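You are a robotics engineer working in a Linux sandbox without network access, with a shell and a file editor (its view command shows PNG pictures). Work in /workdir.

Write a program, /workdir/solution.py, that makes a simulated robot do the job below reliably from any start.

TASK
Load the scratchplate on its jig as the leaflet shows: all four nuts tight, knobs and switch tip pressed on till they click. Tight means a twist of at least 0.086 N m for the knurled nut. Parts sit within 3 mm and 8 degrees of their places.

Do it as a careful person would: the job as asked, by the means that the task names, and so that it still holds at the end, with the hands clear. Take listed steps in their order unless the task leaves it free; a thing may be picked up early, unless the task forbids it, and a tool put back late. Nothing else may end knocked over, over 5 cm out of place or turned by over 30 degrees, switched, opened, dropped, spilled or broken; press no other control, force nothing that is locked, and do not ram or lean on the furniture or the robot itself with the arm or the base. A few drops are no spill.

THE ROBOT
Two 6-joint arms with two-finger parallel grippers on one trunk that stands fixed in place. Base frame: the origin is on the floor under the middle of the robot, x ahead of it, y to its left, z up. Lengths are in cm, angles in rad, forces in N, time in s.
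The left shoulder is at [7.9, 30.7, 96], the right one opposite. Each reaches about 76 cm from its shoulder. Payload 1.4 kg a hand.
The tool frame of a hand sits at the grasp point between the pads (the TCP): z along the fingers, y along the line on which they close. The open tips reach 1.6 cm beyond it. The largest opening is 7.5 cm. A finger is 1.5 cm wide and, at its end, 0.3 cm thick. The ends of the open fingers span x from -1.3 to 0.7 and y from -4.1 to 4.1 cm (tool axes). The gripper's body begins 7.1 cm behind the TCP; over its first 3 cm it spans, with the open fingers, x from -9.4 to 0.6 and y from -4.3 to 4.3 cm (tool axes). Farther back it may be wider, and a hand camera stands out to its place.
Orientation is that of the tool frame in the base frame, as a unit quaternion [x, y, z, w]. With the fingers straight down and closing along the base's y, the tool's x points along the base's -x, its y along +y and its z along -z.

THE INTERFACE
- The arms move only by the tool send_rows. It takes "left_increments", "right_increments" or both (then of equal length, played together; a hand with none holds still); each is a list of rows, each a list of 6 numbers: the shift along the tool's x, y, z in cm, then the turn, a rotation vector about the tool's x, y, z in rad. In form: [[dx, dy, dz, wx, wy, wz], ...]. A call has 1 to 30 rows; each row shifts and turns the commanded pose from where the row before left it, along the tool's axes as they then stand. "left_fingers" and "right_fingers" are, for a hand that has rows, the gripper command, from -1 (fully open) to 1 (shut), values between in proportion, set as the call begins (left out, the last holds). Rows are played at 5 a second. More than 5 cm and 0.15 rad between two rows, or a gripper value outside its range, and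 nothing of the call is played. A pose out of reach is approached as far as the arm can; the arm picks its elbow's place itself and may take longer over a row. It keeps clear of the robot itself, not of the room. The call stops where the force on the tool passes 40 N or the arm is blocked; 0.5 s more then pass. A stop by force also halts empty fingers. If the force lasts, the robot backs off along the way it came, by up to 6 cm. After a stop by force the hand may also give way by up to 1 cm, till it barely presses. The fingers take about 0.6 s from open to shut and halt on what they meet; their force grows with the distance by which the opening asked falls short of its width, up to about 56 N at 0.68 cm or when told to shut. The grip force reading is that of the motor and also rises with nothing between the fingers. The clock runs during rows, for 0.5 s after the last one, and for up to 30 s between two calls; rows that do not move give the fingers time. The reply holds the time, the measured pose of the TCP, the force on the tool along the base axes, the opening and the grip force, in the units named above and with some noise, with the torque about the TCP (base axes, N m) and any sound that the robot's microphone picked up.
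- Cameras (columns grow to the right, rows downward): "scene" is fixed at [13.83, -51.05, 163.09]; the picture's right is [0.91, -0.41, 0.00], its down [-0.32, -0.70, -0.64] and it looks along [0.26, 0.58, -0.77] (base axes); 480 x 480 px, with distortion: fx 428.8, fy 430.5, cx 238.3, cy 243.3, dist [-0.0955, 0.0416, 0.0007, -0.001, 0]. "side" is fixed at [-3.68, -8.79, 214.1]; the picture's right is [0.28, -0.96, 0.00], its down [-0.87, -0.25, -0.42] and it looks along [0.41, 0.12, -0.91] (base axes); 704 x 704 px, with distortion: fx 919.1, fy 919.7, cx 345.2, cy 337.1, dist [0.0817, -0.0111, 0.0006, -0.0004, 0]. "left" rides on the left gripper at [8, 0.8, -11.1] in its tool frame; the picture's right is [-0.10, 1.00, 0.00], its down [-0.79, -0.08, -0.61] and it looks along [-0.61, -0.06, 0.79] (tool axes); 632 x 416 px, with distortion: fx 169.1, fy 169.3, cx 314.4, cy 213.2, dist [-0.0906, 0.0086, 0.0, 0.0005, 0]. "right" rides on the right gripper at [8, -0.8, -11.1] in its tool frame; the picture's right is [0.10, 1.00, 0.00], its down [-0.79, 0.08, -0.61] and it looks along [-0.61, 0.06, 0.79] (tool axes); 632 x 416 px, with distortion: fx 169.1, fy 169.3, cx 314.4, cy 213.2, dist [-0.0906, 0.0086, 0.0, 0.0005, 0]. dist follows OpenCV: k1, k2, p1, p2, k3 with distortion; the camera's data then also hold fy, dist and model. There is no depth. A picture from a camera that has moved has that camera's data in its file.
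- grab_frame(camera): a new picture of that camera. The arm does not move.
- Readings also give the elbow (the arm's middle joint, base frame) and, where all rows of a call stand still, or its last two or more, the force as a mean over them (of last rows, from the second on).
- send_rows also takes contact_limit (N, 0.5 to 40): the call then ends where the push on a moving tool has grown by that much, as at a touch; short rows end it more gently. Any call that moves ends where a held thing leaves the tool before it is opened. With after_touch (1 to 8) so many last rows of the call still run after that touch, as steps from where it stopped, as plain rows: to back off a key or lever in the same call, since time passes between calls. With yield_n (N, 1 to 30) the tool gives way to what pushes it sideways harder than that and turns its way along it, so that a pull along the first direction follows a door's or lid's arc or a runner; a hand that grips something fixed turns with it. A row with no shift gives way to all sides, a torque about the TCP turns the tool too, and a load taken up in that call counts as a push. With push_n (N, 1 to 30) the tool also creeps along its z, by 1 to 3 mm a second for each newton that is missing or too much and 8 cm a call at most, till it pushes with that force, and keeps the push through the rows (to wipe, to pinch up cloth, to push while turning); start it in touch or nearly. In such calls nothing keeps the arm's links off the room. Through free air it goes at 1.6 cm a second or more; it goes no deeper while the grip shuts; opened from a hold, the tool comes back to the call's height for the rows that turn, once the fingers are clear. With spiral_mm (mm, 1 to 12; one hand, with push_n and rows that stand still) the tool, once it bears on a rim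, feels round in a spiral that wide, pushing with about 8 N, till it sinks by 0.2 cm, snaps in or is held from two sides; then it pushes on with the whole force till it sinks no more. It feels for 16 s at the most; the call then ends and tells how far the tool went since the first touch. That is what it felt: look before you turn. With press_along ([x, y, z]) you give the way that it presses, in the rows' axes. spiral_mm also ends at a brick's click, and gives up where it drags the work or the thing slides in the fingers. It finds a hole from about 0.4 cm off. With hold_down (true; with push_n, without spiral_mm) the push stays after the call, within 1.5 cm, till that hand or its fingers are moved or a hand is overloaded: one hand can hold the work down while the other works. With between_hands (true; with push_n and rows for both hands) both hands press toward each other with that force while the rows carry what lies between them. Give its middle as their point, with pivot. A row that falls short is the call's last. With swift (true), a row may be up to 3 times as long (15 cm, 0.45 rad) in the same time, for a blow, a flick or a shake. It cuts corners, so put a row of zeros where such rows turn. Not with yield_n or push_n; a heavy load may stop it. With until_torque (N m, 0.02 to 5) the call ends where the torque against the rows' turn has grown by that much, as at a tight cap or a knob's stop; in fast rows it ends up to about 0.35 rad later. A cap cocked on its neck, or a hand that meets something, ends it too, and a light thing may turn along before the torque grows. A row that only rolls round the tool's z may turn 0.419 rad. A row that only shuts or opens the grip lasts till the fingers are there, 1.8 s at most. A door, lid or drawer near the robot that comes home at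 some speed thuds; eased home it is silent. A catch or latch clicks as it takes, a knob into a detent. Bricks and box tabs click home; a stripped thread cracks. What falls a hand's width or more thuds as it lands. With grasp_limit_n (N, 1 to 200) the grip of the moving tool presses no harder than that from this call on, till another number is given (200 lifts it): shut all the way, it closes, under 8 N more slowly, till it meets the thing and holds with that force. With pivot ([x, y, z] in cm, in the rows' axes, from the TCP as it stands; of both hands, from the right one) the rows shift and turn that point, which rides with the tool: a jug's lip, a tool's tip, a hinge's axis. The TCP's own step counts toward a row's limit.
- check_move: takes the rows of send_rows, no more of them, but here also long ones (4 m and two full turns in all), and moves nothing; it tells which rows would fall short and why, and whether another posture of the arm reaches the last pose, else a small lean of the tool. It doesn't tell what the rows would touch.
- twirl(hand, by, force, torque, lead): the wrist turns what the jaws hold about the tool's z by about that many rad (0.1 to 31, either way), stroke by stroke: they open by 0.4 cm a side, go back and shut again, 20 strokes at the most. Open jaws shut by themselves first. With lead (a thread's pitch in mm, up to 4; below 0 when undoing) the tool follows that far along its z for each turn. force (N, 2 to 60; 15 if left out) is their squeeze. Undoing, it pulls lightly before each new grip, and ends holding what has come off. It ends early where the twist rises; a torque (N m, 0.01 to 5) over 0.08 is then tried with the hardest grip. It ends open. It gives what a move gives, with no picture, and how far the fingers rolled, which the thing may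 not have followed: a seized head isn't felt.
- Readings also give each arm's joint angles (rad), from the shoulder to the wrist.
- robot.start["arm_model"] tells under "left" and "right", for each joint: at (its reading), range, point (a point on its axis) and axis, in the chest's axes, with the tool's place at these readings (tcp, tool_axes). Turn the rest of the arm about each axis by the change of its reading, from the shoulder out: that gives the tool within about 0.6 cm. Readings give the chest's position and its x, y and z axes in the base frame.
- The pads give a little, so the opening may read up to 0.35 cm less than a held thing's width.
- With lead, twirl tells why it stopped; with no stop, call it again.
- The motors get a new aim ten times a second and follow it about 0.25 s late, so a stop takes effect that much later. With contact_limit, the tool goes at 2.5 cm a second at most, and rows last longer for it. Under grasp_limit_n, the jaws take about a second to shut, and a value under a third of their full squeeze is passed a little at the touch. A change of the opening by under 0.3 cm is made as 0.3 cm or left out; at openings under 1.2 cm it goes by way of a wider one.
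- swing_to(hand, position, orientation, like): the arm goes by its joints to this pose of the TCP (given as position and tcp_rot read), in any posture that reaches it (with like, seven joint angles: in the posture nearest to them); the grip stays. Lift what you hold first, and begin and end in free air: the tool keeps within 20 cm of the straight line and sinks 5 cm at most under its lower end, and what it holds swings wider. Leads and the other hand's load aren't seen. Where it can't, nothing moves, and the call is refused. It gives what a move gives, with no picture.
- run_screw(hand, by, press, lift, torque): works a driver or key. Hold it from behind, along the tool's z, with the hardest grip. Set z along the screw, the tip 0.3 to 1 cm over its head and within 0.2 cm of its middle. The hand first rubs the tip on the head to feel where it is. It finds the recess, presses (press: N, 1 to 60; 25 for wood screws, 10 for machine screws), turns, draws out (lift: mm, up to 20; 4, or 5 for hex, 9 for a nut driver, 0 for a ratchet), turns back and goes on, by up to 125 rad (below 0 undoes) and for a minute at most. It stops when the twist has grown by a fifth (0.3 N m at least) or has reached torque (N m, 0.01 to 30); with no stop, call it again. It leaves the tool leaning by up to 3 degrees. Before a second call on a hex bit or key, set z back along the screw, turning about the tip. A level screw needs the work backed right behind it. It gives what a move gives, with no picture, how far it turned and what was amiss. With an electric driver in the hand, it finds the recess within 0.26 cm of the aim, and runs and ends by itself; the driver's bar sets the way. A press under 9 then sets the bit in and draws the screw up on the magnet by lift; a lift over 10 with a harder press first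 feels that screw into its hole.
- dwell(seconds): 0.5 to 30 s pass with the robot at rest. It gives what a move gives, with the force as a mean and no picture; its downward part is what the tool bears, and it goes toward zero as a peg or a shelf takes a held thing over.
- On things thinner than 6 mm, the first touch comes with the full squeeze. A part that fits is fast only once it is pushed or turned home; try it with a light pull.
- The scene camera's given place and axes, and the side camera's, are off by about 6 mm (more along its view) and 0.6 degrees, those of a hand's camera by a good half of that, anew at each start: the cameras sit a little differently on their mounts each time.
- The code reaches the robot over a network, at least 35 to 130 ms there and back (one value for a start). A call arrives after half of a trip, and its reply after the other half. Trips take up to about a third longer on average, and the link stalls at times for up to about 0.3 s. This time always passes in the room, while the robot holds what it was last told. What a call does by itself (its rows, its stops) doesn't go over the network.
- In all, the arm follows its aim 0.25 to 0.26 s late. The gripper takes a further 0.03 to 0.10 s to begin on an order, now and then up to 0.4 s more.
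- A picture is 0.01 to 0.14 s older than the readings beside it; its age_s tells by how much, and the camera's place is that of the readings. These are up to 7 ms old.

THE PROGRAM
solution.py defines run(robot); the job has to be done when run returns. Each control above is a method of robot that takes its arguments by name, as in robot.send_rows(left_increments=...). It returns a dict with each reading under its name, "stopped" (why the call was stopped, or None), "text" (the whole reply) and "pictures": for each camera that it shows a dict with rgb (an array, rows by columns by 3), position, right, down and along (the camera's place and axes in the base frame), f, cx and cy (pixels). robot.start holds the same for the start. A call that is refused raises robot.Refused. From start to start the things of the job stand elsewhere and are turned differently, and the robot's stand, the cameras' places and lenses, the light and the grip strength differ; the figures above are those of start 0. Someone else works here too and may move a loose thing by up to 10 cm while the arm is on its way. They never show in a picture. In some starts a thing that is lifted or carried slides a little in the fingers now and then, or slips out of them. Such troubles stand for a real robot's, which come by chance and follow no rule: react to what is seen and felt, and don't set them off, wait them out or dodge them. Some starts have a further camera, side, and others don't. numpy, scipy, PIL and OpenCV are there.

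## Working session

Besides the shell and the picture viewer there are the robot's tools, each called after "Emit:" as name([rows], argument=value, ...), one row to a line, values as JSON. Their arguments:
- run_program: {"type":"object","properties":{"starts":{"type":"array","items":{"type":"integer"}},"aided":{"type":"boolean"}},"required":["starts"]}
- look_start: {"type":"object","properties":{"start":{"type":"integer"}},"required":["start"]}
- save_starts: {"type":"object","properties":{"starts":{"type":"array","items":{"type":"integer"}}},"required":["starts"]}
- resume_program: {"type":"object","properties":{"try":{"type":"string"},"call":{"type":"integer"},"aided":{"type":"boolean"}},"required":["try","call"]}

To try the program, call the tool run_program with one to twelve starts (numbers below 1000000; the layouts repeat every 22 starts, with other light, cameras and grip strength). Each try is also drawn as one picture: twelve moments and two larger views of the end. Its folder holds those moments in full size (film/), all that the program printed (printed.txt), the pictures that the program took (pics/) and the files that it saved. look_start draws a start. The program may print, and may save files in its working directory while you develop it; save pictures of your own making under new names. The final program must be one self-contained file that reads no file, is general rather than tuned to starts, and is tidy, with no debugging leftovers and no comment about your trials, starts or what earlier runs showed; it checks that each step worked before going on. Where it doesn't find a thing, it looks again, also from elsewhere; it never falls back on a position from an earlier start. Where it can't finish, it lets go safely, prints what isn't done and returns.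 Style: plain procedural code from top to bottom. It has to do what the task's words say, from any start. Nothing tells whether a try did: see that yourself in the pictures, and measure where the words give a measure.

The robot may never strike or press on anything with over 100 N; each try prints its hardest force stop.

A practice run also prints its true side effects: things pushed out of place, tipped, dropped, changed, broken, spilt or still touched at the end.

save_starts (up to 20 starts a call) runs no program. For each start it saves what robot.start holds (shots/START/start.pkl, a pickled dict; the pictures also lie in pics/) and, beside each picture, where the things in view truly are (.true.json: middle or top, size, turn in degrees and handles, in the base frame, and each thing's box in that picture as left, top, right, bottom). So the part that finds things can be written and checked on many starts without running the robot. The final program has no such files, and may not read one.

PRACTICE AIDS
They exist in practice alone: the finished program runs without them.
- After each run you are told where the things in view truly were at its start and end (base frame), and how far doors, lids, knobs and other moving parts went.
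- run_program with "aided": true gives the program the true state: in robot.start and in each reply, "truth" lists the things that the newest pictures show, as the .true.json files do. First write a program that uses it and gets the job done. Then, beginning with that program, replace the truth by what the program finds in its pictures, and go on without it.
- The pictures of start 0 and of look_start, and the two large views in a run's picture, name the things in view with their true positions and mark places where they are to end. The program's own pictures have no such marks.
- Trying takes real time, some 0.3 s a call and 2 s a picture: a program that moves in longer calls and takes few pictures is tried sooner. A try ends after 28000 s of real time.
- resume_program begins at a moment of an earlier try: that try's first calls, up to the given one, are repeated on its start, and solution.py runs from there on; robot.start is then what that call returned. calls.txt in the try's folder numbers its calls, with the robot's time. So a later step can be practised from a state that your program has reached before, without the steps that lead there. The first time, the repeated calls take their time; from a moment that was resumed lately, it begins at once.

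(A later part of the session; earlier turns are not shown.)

```bash
cd /workdir && cat src/d_plan.py
```

```text
# ---------------------------------------------------------------- the room

POSTS = [(6.8, 10.4), (7.0, -5.6), (-6.2, 10.4)]
POST_TOP = 3.6
STAND = (0.0, -32.6)  # the middle of the two rails on which the plate can be set down
MAP_CELL = 0.1
MAP_X, MAP_Y = np.arange(-45, 30, MAP_CELL), np.arange(-70, 40, MAP_CELL)
MARGINS = (0.1, 0.25, 0.5)

# The robot's own beam and its left pedestal as boxes. Balls round the wrist and round the hand: their middles, and
# the radii that they need toward the robot and toward the wall.
ROBOT_BOXES = np.array([[(-6, -42.6, 78.7), (15.1, 42.6, 85)], [(-6, 24.4, 80), (9.6, 35.6, 98.5)]])
WRIST_BALLS = [((0, 0, 0), 4.3, 3.3), ((4.5, 0, 0), 4.3, 3.5), ((0, 0, 7.4), 4.3, 4.0)]
HAND_BALLS = [((8.5, 0, -11.5), 3.3, 2.1)] + [((x, side * y, z), *radii) for side in (1, -1) for x, y, z, *radii in (
    (0, 4, -8.5, 3.7, 1.5), (-8.5, 4, -8.5, 3.7, 1.5), (0, 3.5, 0.5, 2.7, -np.inf), (-3, 4.5, -4, 2.85, -np.inf))]


def cells(points):
    return (np.clip((points[..., 0] - MAP_X[0]) / MAP_CELL + 0.5, 0, len(MAP_X) - 1).astype(int),
            np.clip((points[..., 1] - MAP_Y[0]) / MAP_CELL + 0.5, 0, len(MAP_Y) - 1).astype(int))


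def round_kernel(radius):
    return cv2.getStructuringElement(cv2.MORPH_ELLIPSE, (2 * int(round(radius / MAP_CELL)) + 1,) * 2)


def paint(parts):
    """A map of the heights of the jig and of some parts."""
    blocks = [(JIG_TOP, JIG_OUTLINE)] + [(POST_TOP, disc(1.2, post)) for post in POSTS]
    for part in parts:
        for solid in bodies(part["kind"]):
            points = apply(part["pose"], corners(solid))
            blocks.append((points[:, 2].max(), points[:, :2]))
    heights = np.zeros((len(MAP_X), len(MAP_Y)), np.float32)
    for height, outline in sorted(blocks, key=lambda block: block[0]):
        spots = np.round((outline - [MAP_X[0], MAP_Y[0]])[:, ::-1] / MAP_CELL * 16).astype(np.int32)
        cv2.fillConvexPoly(heights, cv2.convexHull(spots), float(height), shift=4)
    return heights


def level_tops():
    """A map of the heights of what a part can lie on."""
    return paint([part for part in state["parts"] if part["kind"] in ("plate", "strip")])


def support(point):
    return float(level_tops()[cells(np.asarray(point))])


def map_room(views):
    """Find the bare bench top, the wall at its side, and what else stands on it."""
    layers = [colour_layer([view], "green", 0.0, MAP_X[::4], MAP_Y[::4]) for view in views]
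    green = cv2.resize(np.sort(layers, 0)[-2], (len(MAP_Y), len(MAP_X))) > 0.45
    near = (MAP_X > -22) & (MAP_X < 5)
    state["wall"] = MAP_Y[green[near].mean(0) > 0.4].max(initial=14.0) + 0.3
    front = MAP_X[green[:, (MAP_Y > -40) & (MAP_Y < 14)].mean(1) > 0.5].min(initial=-10.0)
    known = cv2.dilate(paint(state["parts"]), round_kernel(1.5)) + cv2.dilate(paint([]), round_kernel(4.0)) > 0
    other = (~green & ~known & (MAP_X > front + 1.5)[:, None] & (MAP_Y < state["wall"] - 1.5)).astype(np.uint8)
    thin, bulky = (cv2.morphologyEx(other, cv2.MORPH_OPEN, round_kernel(radius)) for radius in (0.4, 1.5))
    state["stand"] = paint([part for part in state["parts"] if part["kind"] == "plate"]) > paint([])
    state["ground"] = np.minimum(2.5 * MAP_CELL * cv2.distanceTransform(bulky, cv2.DIST_L2, 3)
                                 + np.float32(0.7) * thin, 14)
    state["ground"][:, MAP_Y > state["wall"]] = 99
    loose = [part for part in state["parts"] if part["kind"] not in ("plate", "strip")]
    state["bare"] = green | (cv2.dilate(paint(loose) - paint([]), round_kernel(1.0)) > 0) & (state["ground"] == 0)


def height_maps(but=None):
    """Heights of everything but one part, widened by each of the margins."""
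    heights = np.maximum(state["ground"], paint([part for part in state["parts"] if part is not but]))
    return [cv2.dilate(heights, round_kernel(margin)) for margin in MARGINS]


def finger_probes(levels, spacing):
    rows = []
    for z in levels:
        back, thick = (np.interp(-z, (-1.6, 1.16, 4.84, 7), values)
                       for values in ((-0.5, -2.9, -6.3, -7.5), (0.28, 0.76, 2.3, 2.6)))
        rows += [(0.63, 0, z), (0.63, thick / 2, z), (back, 0, z)]
        rows += [(0.63 + share * (back - 0.63), thick + share * (0.28 - thick), z)
                 for share in np.linspace(0, 1, int((0.63 - back) / spacing) + 2)]
    return np.array(rows)


TIP_PROBES = finger_probes((1.6, 1.3, 1.0, 0.6, 0.2, -0.3, -0.8, -1.4), 0.3)
ROOT_PROBES = finger_probes(np.arange(-2.0, -7.0, -0.8), 0.9)
BODY_PROBES = np.array([(x, y, z) for x in np.linspace(0.7, -9.4, 7) for y in np.linspace(-4.6, 4.6, 7) for z in (-7, -10.2)]
                       + [(-9.6, y, z) for y in np.linspace(-4.6, 4.6, 9) for z in (-7.3, -8.0, -8.7, -9.4)]
                       + [(x, y, z) for x, z in ((3, -10.5), (5, -10.8), (7, -11.2), (9.0, -10.3), (10.5, -12.2)) for y in (-2.1, 0, 2.1)])


def clearance(poses, opening, maps, extra=np.zeros((0, 3))):
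    """How many of the margins the hand, and extra points in its frame, keep at each pose."""
    def clear(points, layers, gap):
        spots = np.einsum("kij,nj->kni", poses[:, :3, :3], points) + poses[:, None, :3, 3]
        index = cells(spots)
        return sum((spots[..., 2] > layer[index] + gap).all(1).astype(int) for layer in layers)

    tips, roots = (np.vstack([on_finger(probes, side, opening) for side in (1, -1)]) for probes in (TIP_PROBES, ROOT_PROBES))
    return (clear(np.vstack([tips, extra]), maps, 0.02) * clear(roots, maps[2:], 0.2)
            * clear(BODY_PROBES, maps[2:], 0.4))


def arm_room(hand, poses):
    """The arm's slack at bench poses; negative also where it would meet the wall or the robot, or was blocked lately."""
    reads = read_pose(hand, poses)
    joints = inverse(hand, reads)[0]
    link = shift(apply(reads, WRIST)) @ turn(2, joints[:, 0]) @ turn(1, joints[:, 1:4].sum(1) - np.pi)
    room, bench = slack(hand, reads), inv(state["bench"] @ to_pose(state[hand]["errors"][:6]))
    for frames, balls in ((link, WRIST_BALLS), (reads, HAND_BALLS)):
        for point, to_robot, to_wall in balls:
            middle = apply(frames, point)
            mirrored = middle * [1, SIDE[hand], 1]
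            gaps = [np.linalg.norm(mirrored - np.clip(mirrored, *block), axis=1) - to_robot for block in ROBOT_BOXES]
            room = np.minimum(room, 0.15 * np.min(gaps + [state["wall"] - apply(bench, middle)[:, 1] - to_wall], 0))
    for posture in state[hand]["barred"]:
        room = np.minimum(room, np.linalg.norm(joints - posture, axis=1) - 0.08)
    return room


def raised(pose, by):
    return shift(0, 0, by) @ pose


def merit(hand, poses, opening, maps):
    """How good tool poses are to come down to; minus infinity where they are not possible."""
    scores = np.full(len(poses), -np.inf)
    room = arm_room(hand, poses)
    good = np.flatnonzero(room > 0.08)
    if len(good):
        room = np.minimum(room[good], arm_room(hand, raised(poses[good], 6)) + 0.05)
        margins = clearance(poses[good], opening, maps) * (room > 0.08)
        scores[good] = np.array([-np.inf, -2.0, -0.7, 0.0])[margins] + 5 * (np.minimum(room, 0.4) - 0.4)
    return scores


# ------------------------------------------------------------------ travel

PARKING = {"left": (28, 30, 95), "right": (28, -38, 95)}


def outward(hand, point):
    """The heading from an arm's shoulder to a bench point."""
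    way = np.asarray(point)[:2] - apply(inv(state["bench"]), [6, 30 * SIDE[hand], 96])[:2]
    return np.arctan2(way[1], way[0])


def easiest(hand, corner, heading=None):
    """The pose at a place that the arm takes most easily."""
    leans = np.arange(-0.5, 0.9, 0.1)
    poses = hand_pose(corner, outward(hand, corner) if heading is None else heading, leans)
    return poses[np.argmax(np.minimum(arm_room(hand, poses), 0.45) - 0.1 * abs(leans - 0.15))]


def held_probes(hand):
    part = state[hand]["held"]
    if part is None:
        return np.zeros((0, 3))
    return apply(part["grip"], np.vstack([edge_points(solid["outline"], height, 0.5)[:, 0] for solid in bodies(part["kind"])
                                          for height in (solid["bottom"], solid["top"])]))


def by_joints(hand, start, end):
    """Bench poses between two, with all joints turning evenly."""
    first, last = inverse(hand, read_pose(hand, np.array([start, end])))[0]
    count = int(max(norm(corner_of(end) - corner_of(start)) / 2.6, norm(last - first) / 0.12)) + 2
    return list(true_pose(hand, forward(hand, np.linspace(first, last, count + 1)[1:-1])))


def crossings(hand, up, over):
    """Ways from one pose to another, as lists of poses between them, the plainest first."""
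    yield []
    yield by_joints(hand, up, over)
    middle = (corner_of(up) + corner_of(over)) / 2
    for nearer, higher in ((0, 0), (0, 4), (8, 4), (16, 8)):
        via = easiest(hand, middle + apply(turn(2, outward(hand, middle)), (-nearer, 0, higher)))
        yield by_joints(hand, up, via) + [via] + by_joints(hand, via, over)


def travel(hand, goal, opening=None, settled=True):
    """Go straight up, across at a safe height and straight down to a pose."""
    arm = state[hand]
    start, maps, extra = arm["aim"], height_maps(arm["held"]), held_probes(hand)
    a, b = corner_of(start), corner_of(goal)
    width = max(reading(hand, "gripper_width"), opening or 0)
    floor = min(0.03, arm_room(hand, np.array([start, goal])).min() - 0.03)
    for below, margins in ((0.7, 3), (0.3, 1)):
        for height in (0, 4, 5.5, 7, 8.5, 10, 12, 15, 19):
            up, over = raised(start, max(0, height - a[2])), raised(goal, max(0, height - b[2]))
            ends = np.array([up, over])
            if arm_room(hand, ends).min() < floor or clearance(raised(ends, -below), width, maps, extra).min() < margins:
                continue
            for via in crossings(hand, up, over):
                corners_on_way = [up] + via + [over]
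                path = np.array(sum((between(p, q, 0.7) for p, q in zip(corners_on_way, corners_on_way[1:])), []))
                if arm_room(hand, path).min() > floor and clearance(raised(path, -below), width, maps, extra).min() >= margins:
                    poses = [up, up] * int(height > a[2]) + via + [over] + [over, goal] * int(height > b[2])
                    arm["parked"] = False
                    if settle(hand, *poses, within=0.15, opening=opening) if settled else move(hand, *poses, opening=opening):
                        return
                    raise barring(hand, goal, "the arm was stopped on its way")
    raise barring(hand, goal, "there is no free way")


def barring(hand, goal, why):
    """Keep the planning away from a pose that the arm did not get to; returns the exception that says so."""
    state[hand]["barred"].append(inverse(hand, read_pose(hand, goal))[0])
    return Blocked(why)


def back_off():
    """After an arm was blocked, move it a little: up if it is low, else to where it has most room."""
    for hand in SIDE:
        if not state[hand]["parked"]:
            here = where(hand)
            ways = np.array([(0, 0, 3)] if corner_of(here)[2] < 7 else
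                            [(x, y, z) for x in (-2, 0, 2) for y in (-2, 0, 2) for z in (0, 2)])
            way = state["bench"][:3, :3] @ ways[np.argmax(arm_room(hand, shift(ways) @ here))]
            play(hand, [shift(way * share) @ state[hand]["command"] for share in (0.3, 0.7, 1, 1)])
            state[hand]["aim"] = where(hand)


def park(hand):
    """Put an arm up and out of the other one's way."""
    if not state[hand]["parked"]:
        goal = true_pose(hand, hand_pose(PARKING[hand], 0, 0))
        halfway = (corner_of(state[hand]["aim"]) + corner_of(goal)) / 2
        if corner_of(state[hand]["aim"])[2] < 14:
            travel(hand, easiest(hand, [*halfway[:2], 15.0]), settled=False)
        move(hand, goal, step=4)
        state[hand]["parked"] = True


# ------------------------------------------------------------------- grips

PAD = np.array([(0.62, 0, 1.6), (-0.49, 0, 1.57), (-1.3, 0, 0.64), (-1.3, 0, -1.16), (0.64, 0, -1.16)])
ALONG, ACROSS, ANY_WAY = (0, np.pi), (-np.pi / 2, np.pi / 2), np.arange(24) * np.pi / 12

LEANS = (*np.arange(-0.6, 0.65, 0.1), *np.arange(0.7, 1.01, 0.05))
HANDY = (-18, -5)
OFF_MIDDLE = (0, -1.2, 1.2, -2.0, 2.0, -2.6, 2.6)

# Where each kind may be held: the place (x, y), the lowest point of the fingers, the height of the contact,
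# the width, the headings, and how much worse it is than the best grip.
GRIPS = {
    "pickup": [(x, 0, 0.65, 1.55, 1.39, ALONG, 0.5 * abs(x)) for x in OFF_MIDDLE] + [(0, 0, 0.65, 1.55, 6.6, ACROSS, 1.5)],
    "cap": [(x, 0, floor, contact, 1.84, ALONG, worse + 0.5 * abs(x)) for x in OFF_MIDDLE
            for floor, contact, worse in ((0.6, 1.3, 0), (1.15, 1.55, 1.2))] + [(0, 0, 0.6, 1.3, 6.98, ACROSS, 2.0)],
    "switch": [(0, 0, 1.75, 2.25, 1.76, ALONG, 0), (0, 0, 1.75, 2.25, 1.53, ACROSS, 0), (0, 0, 2.62, 3.0, 0.87, ANY_WAY, 1.2)],
    "jack": [(0, 0, 1.4, 1.9, 1.85, ALONG, 0), (0, 0, 1.4, 1.9, 2.35, ACROSS, 0), (0, 0, 2.28, 2.7, 0.91, ANY_WAY, 1.2)],
    "pot": [(0, 0, 0.55, 1.0, 2.38, np.add.outer(ALONG, (-0.2, 0, 0.2)).ravel(), 0),
            (0, 0, 1.42, 1.9, 0.86, ANY_WAY, 0.5)],
    "plate": [(0.4, 4.8, -0.3, 0.1, 3.68, (0,), 0.3), (0.4, -0.8, -0.3, 0.1, 3.68, (0,), 0)],
    "nut": [(0, 0, -0.2, 0.2, 1.52, ANY_WAY, 0), (0, 0, 0.04, 0.25, 1.52, ANY_WAY, 0.6)],
    "knob": [(0, 0, 0.35, 0.8, 1.9, ANY_WAY, 0)],
    "tip": [(0, 0, 0.5, 0.9, 0.84, ANY_WAY, 0)],
}


def pad_pose(lean, floor, contact):
    """Tool pose, heading along x, whose pads end at a floor and have their middle on the z axis at the contact."""
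    pose = hand_pose((0, 0, 0), 0, lean)
    outline = apply(pose, PAD)
    pose, outline = raised(pose, floor - outline[:, 2].min()), outline + [0, 0, floor - outline[:, 2].min()]
    crossings = [p[0] + (q[0] - p[0]) * (contact - p[2]) / (q[2] - p[2])
                 for p, q in zip(outline, np.roll(outline, -1, 0)) if (p[2] - contact) * (q[2] - contact) < 0]
    lowest = outline[outline[:, 2] < floor + (contact - floor) / 3, 0].mean()
    return shift(-(0.7 * np.mean(crossings) + 0.3 * lowest), 0, 0) @ pose


def grips(kind, tight):
    """Ways to hold a kind: tool poses in its frame, widths and merits. tight adds poorer ones for narrow places."""
    offsets = [(0, 0)] + [(-0.33, 0), (0.3, 0), (0, 0.35), (-0.33, 0.35)] * tight
    rows = [(flat(x, y, heading) @ shift(forth, 0, up) @ pad_pose(lean, floor, contact), width,
             -worse - 0.8 * abs(lean - 0.15) - 2 * (abs(forth) + up) - 40 * max(0, lean - 0.72) ** 2 * (kind == "plate"))
            for x, y, floor, contact, width, headings, worse in GRIPS[kind] for forth, up in offsets if up < contact - floor
            for lean in LEANS for heading in headings]
    return [np.array(column) for column in zip(*rows)]


def merits(hand, poses, openings, maps):
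    scores = np.zeros(len(poses))
    for opening in np.unique(openings):
        scores[openings == opening] = merit(hand, poses[openings == opening], min(opening, FULL_OPENING), maps)
    return scores


def approaches(hand, pose, ways, maps, slants=()):
    """For each way to hold a part at a pose: the merit, the tool's pose and its opening when it comes down.

    The hand may also come at one of some slants, rolled and turned; the part then rights itself between the pads."""
    tools, widths = pose @ ways[0], ways[1]
    options = [(0.0, tools, widths + 1.1), (-0.8, tools, widths + 0.6)]
    options += [(np.where(widths < 3, -2.0, -np.inf), tools @ shift(0, aside, 0), widths + 1.2) for aside in (-0.48, 0.48)]
    pads = shift(apply(tools, (0, 0, 1.3))) @ turn(2, np.arctan2(tools[:, 1, 1], tools[:, 0, 1]) - np.pi / 2)
    may_sink = np.clip(corner_of(tools)[:, 2] - pose[2, 3] - 0.05, 0, 0.4)
    for bank, skew in slants:
        for gap, worse in ((1.2, 0.8), (0.8, 2.0)):
            openings = widths + gap + 2 * abs(skew)
            lifts = shift(0, 0, np.maximum(openings / 2 * np.sin(abs(bank)) - may_sink, 0))
            options.append((np.where(widths < 3, -worse - 18 * bank ** 2 - 4 * abs(skew), -np.inf),
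                            lifts @ pads @ turn(2, skew) @ turn(0, bank) @ inv(pads) @ tools, openings))
    scores = np.array([bonus + merits(hand, poses, openings, maps) for bonus, poses, openings in options])
    best = np.argmax(scores, 0), np.arange(len(tools))
    poses, openings = (np.array([option[k] for option in options])[best] for k in (1, 2))
    return scores[best], inv(pose) @ poses, openings


def slants_for(kind, tight):
    """The rolls and turns of the hand that a kind puts up with."""
    long = kind in ("pickup", "cap")
    banks = (-0.4, -0.22, 0, 0.22, 0.4) * long or (-0.52, -0.38, -0.22, 0.22, 0.38, 0.52) * (tight and kind not in ("plate", "nut"))
    return [(bank, skew) for bank in banks for skew in ((-0.4, -0.2, 0, 0.2, 0.4) if long and tight else (0,)) if bank or skew]


def twins(kind, pose):
    """The poses in which a kind looks the same."""
    return pose @ turn(2, np.arange(0, 2 * np.pi - 0.01, np.pi / 12 if kind in ROUND else PERIODS.get(kind, np.pi)))


def best_move(hand, start, targets, ways, maps):
    """The best way from some approaches to one of some targets; its merit is minus infinity if there is none."""
    scores, tools, openings = start
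    usable = np.flatnonzero(np.isfinite(scores))
    best = dict(merit=-np.inf)
    for target in targets if len(usable) else ():
        total = (scores + ways[2])[usable] + merits(hand, target @ ways[0][usable], ways[1][usable] + 0.6, maps)
        if total.max() > best["merit"]:
            k = usable[np.argmax(total)]
            best = dict(merit=total.max(), hand=hand, approach=tools[k], opening=min(openings[k], FULL_OPENING),
                        grip=ways[0][k], width=ways[1][k], target=target)
    return best


def footprint(kind, pose):
    """Points along the outline of a part as seen from above."""
    points = points_of(kind, pose)[:, :2]
    return edge_points(points[ConvexHull(points).vertices], 0, 0.4)[:, 0]


def free_places(kind, stance, maps, count=10):
    """Poses in which a kind, standing as it does about the origin, fits on the bare bench: a group for each handy spot."""
    room = cv2.distanceTransform((state["bare"] & (maps[0] == 0)).astype(np.uint8), cv2.DIST_L2, 3) * MAP_CELL
    outline = footprint(kind, stance)
    spots = np.stack(np.meshgrid(np.arange(-27, 6.0), np.arange(-46, 18.0), indexing="ij"), -1).reshape(-1, 2)
    spots, yaws = spots[room[cells(spots)] > 0.8], np.arange(12) * np.pi / 6
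    gaps = np.array([room[cells(spots[:, None] + apply(turn(2, yaw), outline)[:, :2])].min(1) for yaw in yaws]).T
    costs = np.linalg.norm(spots - HANDY, axis=1) - 5 * np.minimum(gaps, 2.0).mean(1)
    chosen = []
    for k in np.argsort(costs):
        if len(chosen) < count and gaps[k].max() > 0.5 and all(norm(spots[k] - spots[other]) > 5.5 for other in chosen):
            chosen.append(k)
    return [flat(*spots[k], yaws[gaps[k] > 0.5]) @ stance for k in chosen]


def stops(part, maps):
    """Groups of poses in which a part can be set down on its way, the likeliest group first."""
    kind = part["kind"]
    if kind == "plate":
        return [[resting(kind, STAND[0] + dx, STAND[1] + dy, yaw) for dy in (0.8, 1.7) for yaw in (0, -0.15, -0.3)]
                for dx in (-2.6, -3.6)]
    period = 0.1 if kind in ROUND else PERIODS.get(kind, np.pi)
    return [group[(yaw_of(group) + 0.01) % (2 * np.pi) < period] for group in free_places(kind, np.eye(4), maps)]


def touches(part, spots, maps):
    """For each hand, the poses in which its shut fingertips rest on spots of a part, which spots, and their merits.

    Laid over on its side, the hand reaches farther."""
    angles = [(heading, lean, 0) for heading in np.arange(-1.2, 1.21, 0.2) for lean in np.arange(0.1, 0.95, 0.1)]
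    angles += [(-side * heading, 0, side * bank) for side in (1, -1) for heading in np.arange(0.9, 2.2, 0.1)
               for bank in np.arange(0.7, 1.16, 0.05)]
    index, (heading, lean, bank) = np.repeat(np.arange(len(spots)), len(angles)), np.tile(angles, (len(spots), 1)).T
    fingertip = shift(np.where(bank, 0.45, 0.4 * (not upright(part))), 0.28 * np.sign(bank))
    tools = {hand: hand_pose(spots[index], outward(hand, spots[0]) + heading, lean, bank) @ fingertip for hand in SIDE}
    return {hand: (tools[hand], index, merit(hand, tools[hand], 0.0, maps) - lean - 2 * abs(bank) - (hand == "right"))
            for hand in SIDE}


def best_stroke(part, options, bonuses, path, maps):
    """The best of some touches from which to follow a path, with a bonus for each spot."""
    best = dict(merit=-np.inf)
    for hand, (tools, index, starts) in options.items():
        likely = np.argsort(-starts - bonuses[index])[:150]
        scores = bonuses[index[likely]] + np.min([starts[likely]] + [
            merit(hand, shift(way) @ tools[likely], 0.0, maps) for way in path[::-(len(path) // 3 + 1)]], 0)
        if scores.max() > best["merit"]:
            best = dict(merit=scores.max(), hand=hand, path=path, approach=inv(part["pose"]) @ tools[likely[np.argmax(scores)]])
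    return best


def remoteness(room):
    """A map of how long the way is to an open place in front of the robot; narrow passages count for more."""
    costs = np.float32(MAP_CELL * np.interp(room, (0, 0.5, 3.5), (9, 4, 1)))
    goal = (room > 3) & (np.hypot(*np.meshgrid(MAP_X - HANDY[0], MAP_Y - HANDY[1], indexing="ij")) < 15)
    ways = np.float32(np.where(goal, 0, 999))
    for k in range(500):
        ways = np.minimum(ways, cv2.erode(ways, round_kernel(0.1) if k % 2 else None) + costs)
    return ways


def plan_drag(part, ease=None):
    """The best way to drag a part with the fingertips. ease(pose) tells how good a place is; else a less remote one is."""
    kind, pose, maps = part["kind"], part["pose"], height_maps(part)
    centre, base, top = centre_of(kind, pose), bodies(kind)[0], bodies(kind)[-1]
    level = support(centre)
    free = (maps[0] <= level).astype(np.uint8)
    room = (cv2.distanceTransform(free, cv2.DIST_L2, 3) - cv2.distanceTransform(1 - free, cv2.DIST_L2, 3)) * MAP_CELL
    floor = level_tops() == level if level else state["bare"] | (cv2.dilate(paint([]), round_kernel(4.0)) > 0)
    outline = footprint(kind, pose)
    flat_top = upright(part) and kind in ("pickup", "cap", "knob")
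    column = centre + np.outer(np.arange(3, -1, -0.02), (0, 0, 1))
    inside = np.any([(column @ planes[:, :3].T + planes[:, 3]).max(1) < 0 for planes in solids([part])], 0)
    spots = apply(pose, (top["rim"][:, 0] - 0.3 * top["rim"][:, 2])[::2] + [0, 0, top["top"]]) if flat_top else column[inside][:1]
    options, best, remote = touches(part, spots, maps), dict(merit=-np.inf), None if ease else remoteness(room)
    rolls = kind in ROUND + ("pot",) and not upright(part)
    for length in (3, 5.5, 8) + (1, 1.8) * rolls:
        for angle in np.arange(0, 2 * np.pi - 0.01, np.pi / (24 if rolls else 8)):
            way = np.array([np.cos(angle), np.sin(angle), 0])
            path = np.outer(np.linspace(0, length, int(length / 0.25)), way)
            gaps = room[cells(outline + path[:, None])].min(1)
            if gaps.min() < min(gaps[0], 0.15 + 0.35 * flat_top) - 0.1 or not floor[cells(centre + path[-1])]:
                continue
            ahead = apply(inv(pose), spots + 1.3 * way)
            topples = flat_top & ((ahead @ base["planes"][:-2, :3].T + base["planes"][:-2, 3]).max(1) > 0)
            rolls_off = rolls * 12 * max(0, length * norm(np.cross(way, pose[:3, 2])) - 0.8)
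            plan = best_stroke(part, options, np.where(topples, -np.inf, -1.5 - 0.1 * length - rolls_off), path, maps)
            if 0.5 * plan["merit"] > best["merit"]:
                onward = ease(shift(path[-1]) @ pose) if ease else -1.5 * remote[cells(centre + path[-1])]
                best = max(best, dict(plan, merit=0.5 * plan["merit"] + onward), key=lambda option: option["merit"])
    return best


def plan_tipping(part):
    """The best way to tip a fallen pickup or cap over one of its long edges with the fingertips, toward upright."""
    kind, pose, maps = part["kind"], part["pose"], height_maps(part)
    foot, crown = (bodies(kind)[k]["outline"][:, 1].max() for k in (0, -1))
    up, height, places = np.sign(pose[2, 1]), bodies(kind)[-1]["top"], np.arange(-2, 2.1)
    cases = ([((foot * up, 0.1), (-foot * up, 0), -up * np.arccos(pose[2, 2]))] if pose[2, 2] > -0.8 else
             [((0.85 * side, 0), (crown * side, height), side * np.pi / 2) for side in (1, -1)])
    plans = [dict(merit=-np.inf)]
    for touch, edge, angle in cases:
        poses = pose @ shift(0, *edge) @ turn(0, angle * np.r_[np.linspace(0, 0.68, 15), 1]) @ inv(shift(0, *edge))
        path = apply(poses[:-1], (0, *touch)) - apply(pose, (0, *touch))
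        if maps[0][cells(footprint(kind, poses[-1]))].max() <= support(centre_of(kind, pose)):
            options = touches(part, apply(pose, [(x, *touch) for x in places]), maps)
            plans.append(best_stroke(part, options, -0.4 * abs(places), np.vstack([path, path[-1] * [1.3, 1.3, 1]]), maps))
    return max(plans, key=lambda option: option["merit"])


def plan_move(part, target, tight=False):
    """The next move that brings a part to a target: straight there, or to a place where it can be taken anew."""
    kind, maps = part["kind"], height_maps(part)
    ways, targets = grips(kind, tight), twins(kind, target)
    starts = {hand: approaches(hand, part["pose"], ways, maps, slants_for(kind, tight)) for hand in SIDE}
    plan = dict(best_move("left", starts["left"], targets, ways, maps), final=True)
    for group in stops(part, maps) if plan["merit"] < -2.5 else ():
        for stop in group:
            firsts = [best_move(hand, starts[hand], twins(kind, stop), ways, maps) for hand in SIDE]
            first = max(firsts, key=lambda option: option["merit"] - 0.3 * (option.get("hand") == "right"))
            if first["merit"] - 1.0 > plan["merit"]:
                onward = max(best_move("left", approaches("left", stop, ways, maps), targets, ways, maps)["merit"], -9)
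                total = min(first["merit"], onward) + 0.3 * max(first["merit"], onward) - 1.0
                if total > plan["merit"]:
                    plan = dict(first, merit=total, final=False, onward=onward)
        if plan.get("onward", -9) > -1.6 and plan["merit"] > -8.0:
            break
    if tight:
        return plan

    def ease(pose):
        start = approaches("left", pose, ways, maps)
        return max(best_move("left", start, targets, ways, maps)["merit"], (start[0] + ways[2]).max() - 2, -7)

    if plan["merit"] < -3.2 and kind in ("pickup", "knob") and part.get("drags", 0) < 3:
        plan = max(plan, plan_drag(part, ease), key=lambda option: option["merit"])
    if plan["merit"] < -5:
        plan = max(plan, plan_move(part, target, True), key=lambda option: option["merit"])
    return plan


def plan_righting(part):
    """The next move for a fallen part: nearly a quarter turn toward upright, or to a place where there is room for that."""
    kind, pose, maps = part["kind"], part["pose"], height_maps(part)
    body = np.vstack([corners(solid) for solid in bodies(kind) if np.ptp(solid["outline"]) > 1 or kind == "tip"])
    top = pose[:3, 2] if pose[2, 2] > -0.8 else pose[:3, 1]
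    lying = grounded(kind, turn(2, -np.arctan2(top[1], top[0])) @ pose)
    low, high = apply(lying, body).min(0), apply(lying, body).max(0)
    lying, contact, (length, width, _) = shift(*-(low + high)[:2] / 2) @ lying, (low + high)[2] / 2, high - low
    standing = grounded(kind, turn(1, -1.3) @ lying, 0.05)
    rows = [(inv(lying) @ flat(x, 0, heading) @ pad_pose(lean, max(0.06, contact - 0.55), contact), size,
             -2 * x - 0.5 * abs(lean - 0.15) - 4 * max(0, -0.45 - lean) - (headings is ACROSS))
            for headings, size, places in ((ALONG, width, (0, 0.2, 0.4)), (ACROSS, length, (0,))) if size < 7
            for x in places for heading in headings for lean in np.arange(-0.65, 0.9, 0.05)]
    ways = [np.array(column) for column in zip(*rows)]
    turning = [ways[0], ways[1], np.where(ways[1] == width, ways[2], -np.inf)]

    def best(starts, targets, ways):
        return max((best_move(hand, starts[hand], targets, ways, maps) for hand in SIDE),
                   key=lambda option: option["merit"] - 0.7 * (option.get("hand") == "right"))

    groups, rising = free_places(kind, lying, maps, 6), inv(lying) @ standing
    starts = {hand: approaches(hand, pose, ways, maps) for hand in SIDE}
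    plan = best(starts, [stop @ rising for group in groups for stop in group], turning)
    starts = {hand: approaches(hand, pose, ways, maps, [(0, -0.3), (0, 0.3)]) for hand in SIDE}
    for group in groups:
        for stop in group if plan["merit"] < -3.5 else ():
            first = best(starts, [stop], ways)
            if first["merit"] - 1.5 > plan["merit"]:
                onward = best({hand: approaches(hand, stop, ways, maps) for hand in SIDE}, group @ rising, turning)
                if min(first["merit"], onward["merit"]) - 1.5 > plan["merit"]:
                    plan = dict(first, merit=min(first["merit"], onward["merit"]) - 1.5)
    return dict(plan, final=False)


def plan_next(part, target):
    """The next move for a part, however it lies. One that cannot be taken where it is gets dragged elsewhere."""
    kind = part["kind"]
    if upright(part):
        plan = plan_move(part, target)
    else:
        plan = plan_tipping(part) if kind == "pickup" else plan_righting(part)
        if kind == "cap" and (plan["merit"] < -4 or part.get("misses", 0) > 2):
            plan = plan_tipping(part)
    return plan if np.isfinite(plan["merit"]) or kind == "plate" else plan_drag(part)
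```

```bash
cd /workdir && cat src/e_hands.py
```

```text
# ------------------------------------------------------------------ survey

LOOKOUTS = {"left": [(-8, 6), (-19, 9), (-19, -6), (-19, -22), (-19, -38), (-6, -32), (-4, -14)],
            "right": [(-14, -20), (-6, -22), (-6, -38), (-20, -40), (-20, -26)]}


def lookout(hand, spot, height=13.0):
    """A pose within reach that has the hand's camera as nearly as may be over a spot."""
    heading = outward(hand, spot)
    back, lean = (grid.ravel() for grid in np.meshgrid(np.arange(0, 40, 2.0), (-0.3, -0.15, 0, 0.15, 0.3), indexing="ij"))
    poses = hand_pose((0, 0, height), heading, lean)
    way = np.array(spot) - np.outer(back, [np.cos(heading), np.sin(heading)]) - apply(poses, (8, 0, -11))[:, :2]
    poses = shift(*way.T) @ poses
    return poses[np.argmax(arm_room(hand, poses) > 0.1)]


def vantage(hand, point, bearing):
    """A free pose from which the hand's camera sees a point closely and slantwise from a bearing, or None."""
    heading, lean, slant, distance = (grid.ravel() for grid in np.meshgrid(
        np.arange(24) * np.pi / 12, np.arange(-0.3, 1.0, 0.15), (0.6, 0.75, 0.9), (13.0, 15.0, 17.0, 20.0, 23.0), indexing="ij"))
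    way = np.stack([np.cos(bearing) * np.cos(slant), np.sin(bearing) * np.cos(slant), np.sin(slant)], -1)
    cameras = hand_pose((0, 0, 0), heading, lean) @ state[hand]["mount"]
    cameras[:, :3, 3] = point + way * distance[:, None]
    poses, (right, down, along) = cameras @ inv(state[hand]["mount"]), apply(inv(cameras), point).T
    framed = (abs(right) < 1.45 * along) & (down > -0.95 * along) & (down < 0.25 * abs(right) - 0.12 * along)
    maps = height_maps()
    scores = merit(hand, raised(poses, -0.7), FULL_OPENING, maps) - 0.25 * distance - 2 * slant
    scores[~framed | (clearance(raised(poses, -0.8), FULL_OPENING, maps) < 3)] = -np.inf
    return poses[np.argmax(scores)] if np.isfinite(scores.max()) else None


def take_turn(hand):
    """Get the other arm out of the way. The right one is calibrated when it is first needed."""
    park("right" if hand == "left" else "left")
    if hand == "right" and not state[hand]["practised"]:
        state[hand]["practised"] = True
        look_round(hand, LOOKOUTS[hand][:2])
        practise(hand)


def view_from(hand, pose, opening=FULL_OPENING):
    """A list with the view from a pose; it is empty if the arm does not get there."""
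    try:
        travel(hand, pose, opening, settled=False)
    except Blocked:
        back_off()
        return []
    return [look(hand)]


def look_round(hand, spots, height=13.0):
    """Views from over some spots."""
    take_turn(hand)
    return [view for spot in spots for view in view_from(hand, lookout(hand, spot, height))]


def practise(hand):
    """Views of the jig in varied postures, which teach the arm its errors."""
    views = []
    for corner, heading, opening in (((-2, -4, 8), -0.5, 5.0), ((2, 4, 8), 0.4, 3.5), ((-12, -8, 9), 0.7, 7.5),
                                     ((-14, 2, 9), -0.9, 6.0), ((-16, -14, 9), 1.3, 7.5)):
        pose = easiest(hand, corner, heading)
        if arm_room(hand, pose[None])[0] > 0.1:
            views += view_from(hand, pose, opening)
    return views


def of_kind(kind, placed=None):
    return [part for part in state["parts"] if part["kind"] == kind and placed in (None, part["placed"])]


def add_missing(views, least, region=BENCH_REGION):
    """Add the parts that the views show and that are not known yet; True if none is missing then."""
    for kind, count in COUNTS.items():
        missing = count - len(of_kind(kind))
        if missing:
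            state["parts"] += [part for score, part in identify(views, kind, state["parts"], region)[:missing] if score > least]
    return all(len(of_kind(kind)) == count for kind, count in COUNTS.items())


def survey():
    """Find the jig, calibrate the left arm on it, and find the parts and the room round them."""
    park("right")
    find_jig()
    look("left")
    views = look_round("left", LOOKOUTS["left"]) + practise("left")
    if not add_missing(views, 1.25):
        views += look_round("left", [(2, 10), (4, -16), (-14, 14)], 10.0) + look_round("right", LOOKOUTS["right"])
        add_missing(views, 0.9)
    map_room(views)


def views_round(point):
    """Close views of a point from two sides."""
    views = []
    for hand in SIDE:
        for aside in (0.8, -0.8, 0.0, 1.5, -1.5, 2.4, -2.4):
            pose = vantage(hand, point, outward(hand, point) + np.pi + aside) if len(views) < 2 else None
            if pose is not None:
                take_turn(hand)
                views += view_from(hand, pose)
    return views


def check_places(part, views, checked, bias):
    """Look closely at the likeliest places of a part; add to the checked ones how well it fits there, and in what pose."""
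    kind, near, fits = part["kind"], part["pose"][:2, 3], []

    def fitted(views, point):
        fit, pose = fit_stance(views, kind, point, surroundings(dict(pose=shift(point))), bias)
        return fit - np.interp(norm(point[:2] - near), (12, 25), (0, 0.15)), pose

    for point in blots(views, kind, near, 5):
        fits.append(fitted(nearest_views(views, shift(point), 3), point))
        note("  blot", centre_of(kind, fits[-1][1]), fits[-1][0], fits[-1][1][2, 2])
    for fit, pose in sorted(fits, key=lambda one: -one[0])[:3]:
        point = centre_of(kind, pose)
        if fit > 0.45 and all(norm(point - centre_of(kind, other)) > 1.0 for _, other in checked):
            state["parts"].append(dict(kind=kind, pose=pose, placed=False))
            close = views_round(point)
            state["parts"].pop()
            fit, pose = fitted(close + nearest_views(views, pose, 3 - len(close)), point)
            checked.append((fit * bool(close), right_way_up(close, kind, pose) if kind in HOLES and bias < 0.3 else pose))
            note("  close", centre_of(kind, pose), fit, checked[-1][1][2, 2], len(close), tr(dict(kind=kind, pose=pose)))
            if fit > 0.9:
                return


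def seek(part, fallen=False):
    """Look for a part that is not where it was thought to be: near there first, then all over the bench."""
    state["parts"] = [one for one in state["parts"] if one is not part]
    kind, (x, y), views, checked = part["kind"], part["pose"][:2, 3], [], []
    bias = 0.04 if fallen or not upright(part) else 0.3
    for hand, spots, least in (("left", [(max(x - 6, -24), min(y + 3, 9)), (max(x - 8, -24), y - 8)], 0.7),
                               ("left", LOOKOUTS["left"], 0.55), ("right", LOOKOUTS["right"], 0.45)):
        views += look_round(hand, spots)
        found = [] if kind in COATS and kind != "nut" else [
            (score / 2, one["pose"]) for score, one in identify(views, kind, state["parts"], BENCH_REGION)[:1]]
        if kind in COATS and not (found and found[0][0] > least and not fallen):
            check_places(part, views, checked, bias)
        fit, pose = max(found + checked, key=lambda one: one[0], default=(0, None))
        if fit > least:
            part.update(pose=pose, views=[])
            state["parts"].append(part)
            return
    raise Trouble("the %s was not found" % kind)


def inspect_tip(tip):
    """Find from two sides how the switch tip lies or stands, and which of its ends is open; False if that fails."""
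    tip["views"] = []
    for _ in range(3):
        middle, axis = apply(tip["pose"], (0, 0, 0.78)), tip["pose"][:3, 2]
        along = np.arctan2(axis[1], axis[0]) if abs(axis[2]) < 0.8 else outward("left", middle) + 0.75 * np.pi
        views, ends = [], []
        for hand, quarters in (("left", (0, 2)), ("right", (0, 2)), ("left", (1, 3)), ("right", (1, 3))):
            for quarter in quarters if hand == "left" or not ends or quarters[0] else ():
                pose = vantage(hand, middle, along + quarter * np.pi / 2) if len(views) < 2 else None
                if pose is not None and quarter not in ends:
                    take_turn(hand)
                    views += view_from(hand, pose)
                    ends = (ends + [quarter])[:len(views)]
        if len(views) < 2:
            seek(tip)
            return False
        tip["pose"], miss = fit_tip(views, tip["pose"])
        middle, axis = apply(tip["pose"], (0, 0, 0.78)), tip["pose"][:3, 2]
        rays = [view["pose"][:3, 3] - middle for view in views]
        end_on = [hollowness(view, middle, axis, 1.56, 0.84) for view, ray in zip(views, rays) if abs(ray @ axis) > 0.48 * norm(ray)]
        note("tip", ends, miss, apply(tip["pose"], (0, 0, 0.78)), axis, end_on)
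        if miss < 0.3 and end_on:
            if sum(end * (hollow - 0.085) for hollow, end in end_on) > 0:
                tip["pose"] = tip["pose"] @ shift(0, 0, 1.56) @ turn(0, np.pi)
            tip["views"] = views
            return True
        if miss > 0.6:
            seek(tip)
    return False


# ---------------------------------------------------------- pick and place

SQUEEZE = {"cap": 20, "pickup": 30, "plate": 55, "nut": 30, "switch": 30}


def height_of(part):
    return points_of(part["kind"], part["pose"])[:, 2].max()


def surroundings(part):
    """The solids that may hide a part."""
    near = [one for one in state["parts"] if norm(one["pose"][:2, 3] - part["pose"][:2, 3]) < 16]
    return solids(near, part) + [JIG_BODY["planes"]]


def level_frame(tool, point):
    """Level axes at a point, with y along the line on which the fingers close."""
    return flat(point[0], point[1], np.arctan2(tool[1, 1], tool[0, 1]) - np.pi / 2, point[2])


def refit_held(hand, view, spread, pose=None):
    """Refine where the held part sits in the hand; returns how well its edges fit."""
    part = state[hand]["held"]
    pose = part["pose"] if pose is None else pose
    frame = level_frame(view["tool"], apply(view["tool"], (0, 0, 1)))
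    part["pose"], fit = fit_pose([view], SHAPES[part["kind"]], pose, np.array(spread), surroundings(part), frame)
    part["grip"] = inv(view["tool"]) @ part["pose"]
    return fit


def find_again(part, view):
    """Correct a loose part's pose by a close view; False if the part has to be planned for anew."""
    kind, before = part["kind"], part["pose"]
    if kind == "tip":
        found, miss = fit_tip(part["views"] + [view] * 3, before)
        seen = miss < 0.35 and found[:3, 2] @ before[:3, 2] > 0.9
        note("  tip", miss, to_six(inv(before) @ found))
    else:
        found, edges, colours = pin_down([view], kind, before, 0.7, surroundings(part))
        seen = edges + colours > 0.6
        note("  fit", edges, colours, to_six(inv(before) @ found), view["agree"])
    part["doubted"] = not seen and not part.get("doubted")
    if part["doubted"]:
        inspect_tip(part) if kind == "tip" else seek(part, "home" in part or "misses" in part)
    if not seen:
        return not part["doubted"]
    part["pose"] = found
    return norm(found[:3, 3] - before[:3, 3]) < 0.5


def pick(part, plan):
    """Take a part as planned. False if it stood elsewhere or was missed; its pose is then found anew."""
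    hand, kind = plan["hand"], part["kind"]
    take_turn(hand)
    tool = part["pose"] @ plan["approach"]
    above = height_of(part) + 0.9 - corner_of(tool)[2]
    travel(hand, raised(tool, above), plan["opening"])
    note("pick", kind, hand, hand_angles(tool))
    if not find_again(part, look(hand)):
        return False
    found = part["pose"]
    tool = found @ plan["approach"]
    move(hand, raised(tool, above - 0.3), tool, step=0.7, shake=6)
    blocked = lag(hand)[2] < -0.3
    width = 0.0 if blocked else fingers(hand, 0, SQUEEZE.get(kind, 45))
    note("  lag", lag(hand), "width", width, plan["width"], reading(hand, "finger_force"), tr(part))
    crosswise = kind == "switch" and upright(part) and min(width, plan["width"]) > 1.35 and (width > 1.59) != (plan["width"] > 1.6)
    if crosswise or not -0.45 < width - plan["width"] < 0.2:
        fingers(hand, plan["opening"])
        move(hand, raised(tool, above))
        part.update(pose=found @ turn(2, crosswise * np.pi / 2), views=[], misses=part.get("misses", 0) + 1)
        if part["misses"] % 2 == 0 and not crosswise:
            seek(part, True)
        if blocked and part["misses"] > 1:
            raise barring(hand, tool, "the hand was held up on its way down")
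        return False
    state[hand]["held"] = part
    if kind == "nut" and 1.0 < found[2, 3] < 2.0:
        state["parts"].append(dict(kind="peg", pose=shift(*found[:2, 3]), placed=True))
    part.update(grip=inv(where(hand)) @ found, planned=inv(plan["grip"]), width=width, placed=False, views=[], home=found)
    view = look(hand, steady=False)
    guess = view["tool"] @ inv(plan["grip"])
    if np.allclose(plan["grip"][:3, :3], plan["approach"][:3, :3]):
        guess = raised(guess, found[2, 3] - guess[2, 3])
        guess[:3, :3] = found[:3, :3]
        along = level_frame(view["tool"], found[:3, 3])[:3, 0]
        guess[:3, 3] += along * ((found[:3, 3] - guess[:3, 3]) @ along)
    part["grip"] = inv(view["tool"]) @ guess
    if kind != "tip":
        fit = refit_held(hand, view, (0.15, 0.04, 0.03, 0.005, 0.01, 0.04 * (kind not in ROUND)), guess)
        note("  held", fit, to_six(part["grip"] @ plan["grip"]), view["agree"])
    carry(hand, view["tool"])
    points = shown_edges(view, SHAPES[kind], part["pose"], surroundings(part))[:, 0]
    part["looks"] = (points, grain_round(view, part["pose"][None], points)) if len(points) > 10 else None
    return True


def familiarity(view, part, poses):
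    """For each of some poses: how much a view shows the held part there as it looked when it was taken."""
    if part["looks"] is None:
        return np.zeros(len(poses))
    points, grain = part["looks"]
    return (grain_round(view, poses, points) * grain).sum((1, 2, 3)) / ((grain ** 2).sum() + 1)


def slid(hand, view):
    """Find the held part's place in the fingers anew; True if it has slid too far to be put in like that."""
    part = state[hand]["held"]
    if reading(hand, "gripper_width") < min(part["width"] - 0.4, 0.3):
        raise Dropped(hand)
    shape, others, frame = SHAPES[part["kind"]], surroundings(part), level_frame(view["tool"], apply(view["tool"], (0, 0, 1)))
    if part["kind"] == "plate":
        before, (part["pose"], fit) = part["pose"], fit_plate([view], part["pose"], frame)
        part["grip"] = inv(view["tool"]) @ part["pose"]
        note("  plate slid?", fit, to_six(inv(before) @ part["pose"]), tr(part))
        return fit < 0.4 or norm(to_six(inv(before) @ part["pose"]) * [1, 1, 1, 5, 5, 5]) > 0.9
    sinkings = np.arange(0, 0.6, 0.04)
    scores = familiarity(view, part, raised(part["pose"], -sinkings))
    if scores.max() > max(0.6, scores[0] + 0.03):
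        part["pose"] = raised(part["pose"], -sinkings[np.argmax(scores)])
        part["grip"] = inv(view["tool"]) @ part["pose"]
    x, z = (grid.ravel() for grid in np.meshgrid(np.linspace(-0.24, 0.24, 5), np.linspace(-0.24, 0.24, 5)))

    def search(forth, up, pitch):
        poses = frame @ shift(forth + x, 0, up + z) @ turn(1, pitch) @ inv(frame) @ part["pose"]
        scores = (familiarity(view, part, poses) + (part["kind"] != "tip") * edge_scores([view], shape, poses, others)
                  - 0.12 * abs(forth + x) - 0.04 * abs(up + z) - 0.2 * abs(pitch))
        return poses[np.argmax(scores)], scores.max()

    before = search(0, 0, 0)[1]
    found, after = max((search(forth, up, pitch) for forth in (-1.2, -0.6, 0, 0.6, 1.2) for up in (-1.2, -0.6, 0, 0.6)
                        for pitch in (-0.45, -0.3, -0.18, -0.09, 0, 0.09, 0.18, 0.3, 0.45)), key=lambda fit: fit[1])
    note("  slid?", scores[0], scores.max(), sinkings[np.argmax(scores)], before, after, to_six(inv(frame) @ found @ inv(part["pose"]) @ frame)[::2], part["pose"][:3, 3], tr(part))
    if after < before + 0.18:
        return False
    part.update(pose=found, grip=inv(view["tool"]) @ found)
    return True


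def misfit(part, target):
    """How far a part is from a target sideways, and how far it is turned."""
    off = to_six(inv(target) @ part["pose"])
    return norm(off[:2]), abs(off[5]) * (part["kind"] not in ROUND)


def align(hand, target, within=0.07):
    """Bring the held part to a pose in free air, by the picture."""
    part = state[hand]["held"]
    for _ in range(3):
        settle(hand, target @ inv(part["grip"]), within=0.06, tries=2)
        view = look(hand)
        note("  align", to_six(inv(target) @ part["pose"]), view["agree"])
        aside, turned = misfit(part, target)
        if aside < within and turned < 0.01:
            break
    return view


def descend(hand, pose, wiggle=0.04):
    """Go slowly down to a pose, circling a little on the way."""
    start = state[hand]["aim"]
    way = to_six(inv(start) @ pose)
    count = 3 + int(6 * norm(way[:3]))
    path = [shift(wiggle * np.cos(k), wiggle * np.sin(k)) @ start @ to_pose(way * k / count) for k in range(1, count)]
    return glide(hand, path + [pose])


def let_go(hand, gap=0.3):
    """Take the pressure off, open a little and go up clear of the part."""
    part = state[hand]["held"]
    move(hand, where(hand), shake=4)
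    fingers(hand, part["width"] + 0.2 + 2 * gap)
    state[hand]["held"] = None
    here = state[hand]["aim"]
    move(hand, raised(here, height_of(part) + 0.9 - corner_of(here)[2]), step=0.8, rest=1)


def set_down(hand, pose):
    """Let the held part down at a pose on the bench."""
    part = state[hand]["held"]
    kind = part["kind"]
    travel(hand, raised(pose, 0.6) @ inv(part["grip"]))
    if slid(hand, look(hand)):
        descend(hand, raised(state[hand]["aim"], points_of(kind, pose)[:, 2].min() - points_of(kind, part["pose"])[:, 2].min() - 0.15))
    else:
        descend(hand, raised(pose, -0.1) @ inv(part["grip"]))
    carry(hand, where(hand))
    let_go(hand)
    middle = points_of(kind, part["pose"]).mean(0)
    if pose[2, 2] > 0.8:
        pose = flat(0, 0, yaw_of(pose), REST_HEIGHTS[kind] if kind == "plate" else support(middle))
    part["pose"] = shift(*(middle - points_of(kind, pose).mean(0))[:2]) @ pose


def put_aside(hand):
    """Put the held part down to take it anew: on a bare place, or else where it was taken from."""
    part = state[hand]["held"]
    kind, maps, home = part["kind"], height_maps(part), part["home"]
    level = grounded(kind, shift(*-home[:2, 3]) @ home, 0.3 * (kind == "nut"))
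    poses = np.vstack([home[None]] + ([] if kind == "plate" else free_places(kind, level, maps)))
    tools = poses @ inv(part["planned"])
    angles = np.array([hand_angles(tool)[0] - outward(hand, tool[:3, 3]) for tool in tools])
    scores = merit(hand, tools, part["width"] + 0.8, maps) - 0.04 * np.linalg.norm(poses[:, :2, 3] - HANDY, axis=1)
    scores[0] = -20
    set_down(hand, poses[np.argmax(scores - 0.3 * abs(wrap(angles)))])


def stroke(part, plan):
    """Set the shut fingers on a part, drag it or tip it over as planned, and look where it has got to."""
    hand, path = plan["hand"], np.vstack([np.zeros((3, 3)), plan["path"]])
    take_turn(hand)
    travel(hand, raised(part["pose"] @ plan["approach"], 1.3), 0.0)
    note("stroke", part["kind"], hand, hand_angles(state[hand]["aim"]), path[-1], tr(part))
    if find_again(part, look(hand)):
        tool, part["drags"] = part["pose"] @ plan["approach"], part.get("drags", 0) + 1
        settle(hand, raised(tool, 0.6), within=0.08)
        depth = min(0.2 + 0.2 * part["drags"], 0.4 if part["kind"] == "tip" else 0.8)
        glide(hand, shift(path) @ tool, np.minimum(0.15 * np.arange(len(path)), depth), 0.5)
        note("  stroked", lag(hand)[:3])
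        move(hand, raised(state[hand]["aim"], 2.0 - path[-1, 2]), step=0.6)
        part["pose"] = shift(*path[-1, :2]) @ part["pose"]
        seek(part)
        note("  now", centre_of(part["kind"], part["pose"]), part["pose"][:3, 2], tr(part))


def bring(part, target, put):
    """Take a part to its place, where put(hand, target) fits it, and cope with what goes wrong on the way."""
    stuck = 0
    for hand in SIDE:
        state[hand]["barred"] = []
    for _ in range(18):
        try:
            for hand in SIDE:
                if state[hand]["held"]:
                    put_aside(hand)
            if not any(one is part for one in state["parts"]):
                seek(part, True)
            made_out = part["kind"] != "tip" or part["views"] or inspect_tip(part)
            plan = plan_next(part, target) if made_out else plan_drag(part)
            note("plan", part["kind"], plan.get("hand"), plan.get("final"), plan["merit"])
            if not np.isfinite(plan["merit"]):
                stuck += 1
                if stuck > 2:
                    raise Trouble("no way was found to take the " + part["kind"])
                for hand in SIDE:
                    state[hand]["barred"] = []
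                seek(part)
            elif "path" in plan:
                stroke(part, plan)
            elif not pick(part, plan):
                continue
            elif not plan["final"]:
                set_down(plan["hand"], plan["target"])
                if part["kind"] in COATS and part["home"][2, 2] < 0.8:
                    seek(part, True)
            elif put(plan["hand"], plan["target"]):
                part["placed"] = True
                return
        except Dropped as dropped:
            hand = dropped.args[0]
            carry(hand, where(hand))
            note("DROPPED", part["kind"], part["pose"][:3, 3], tr(part))
            state[hand]["held"] = None
            state["parts"] = [one for one in state["parts"] if one is not part]
        except Blocked as blocked:
            note("BLOCKED", blocked)
            back_off()
    raise Trouble("the %s could not be put in its place" % part["kind"])
```

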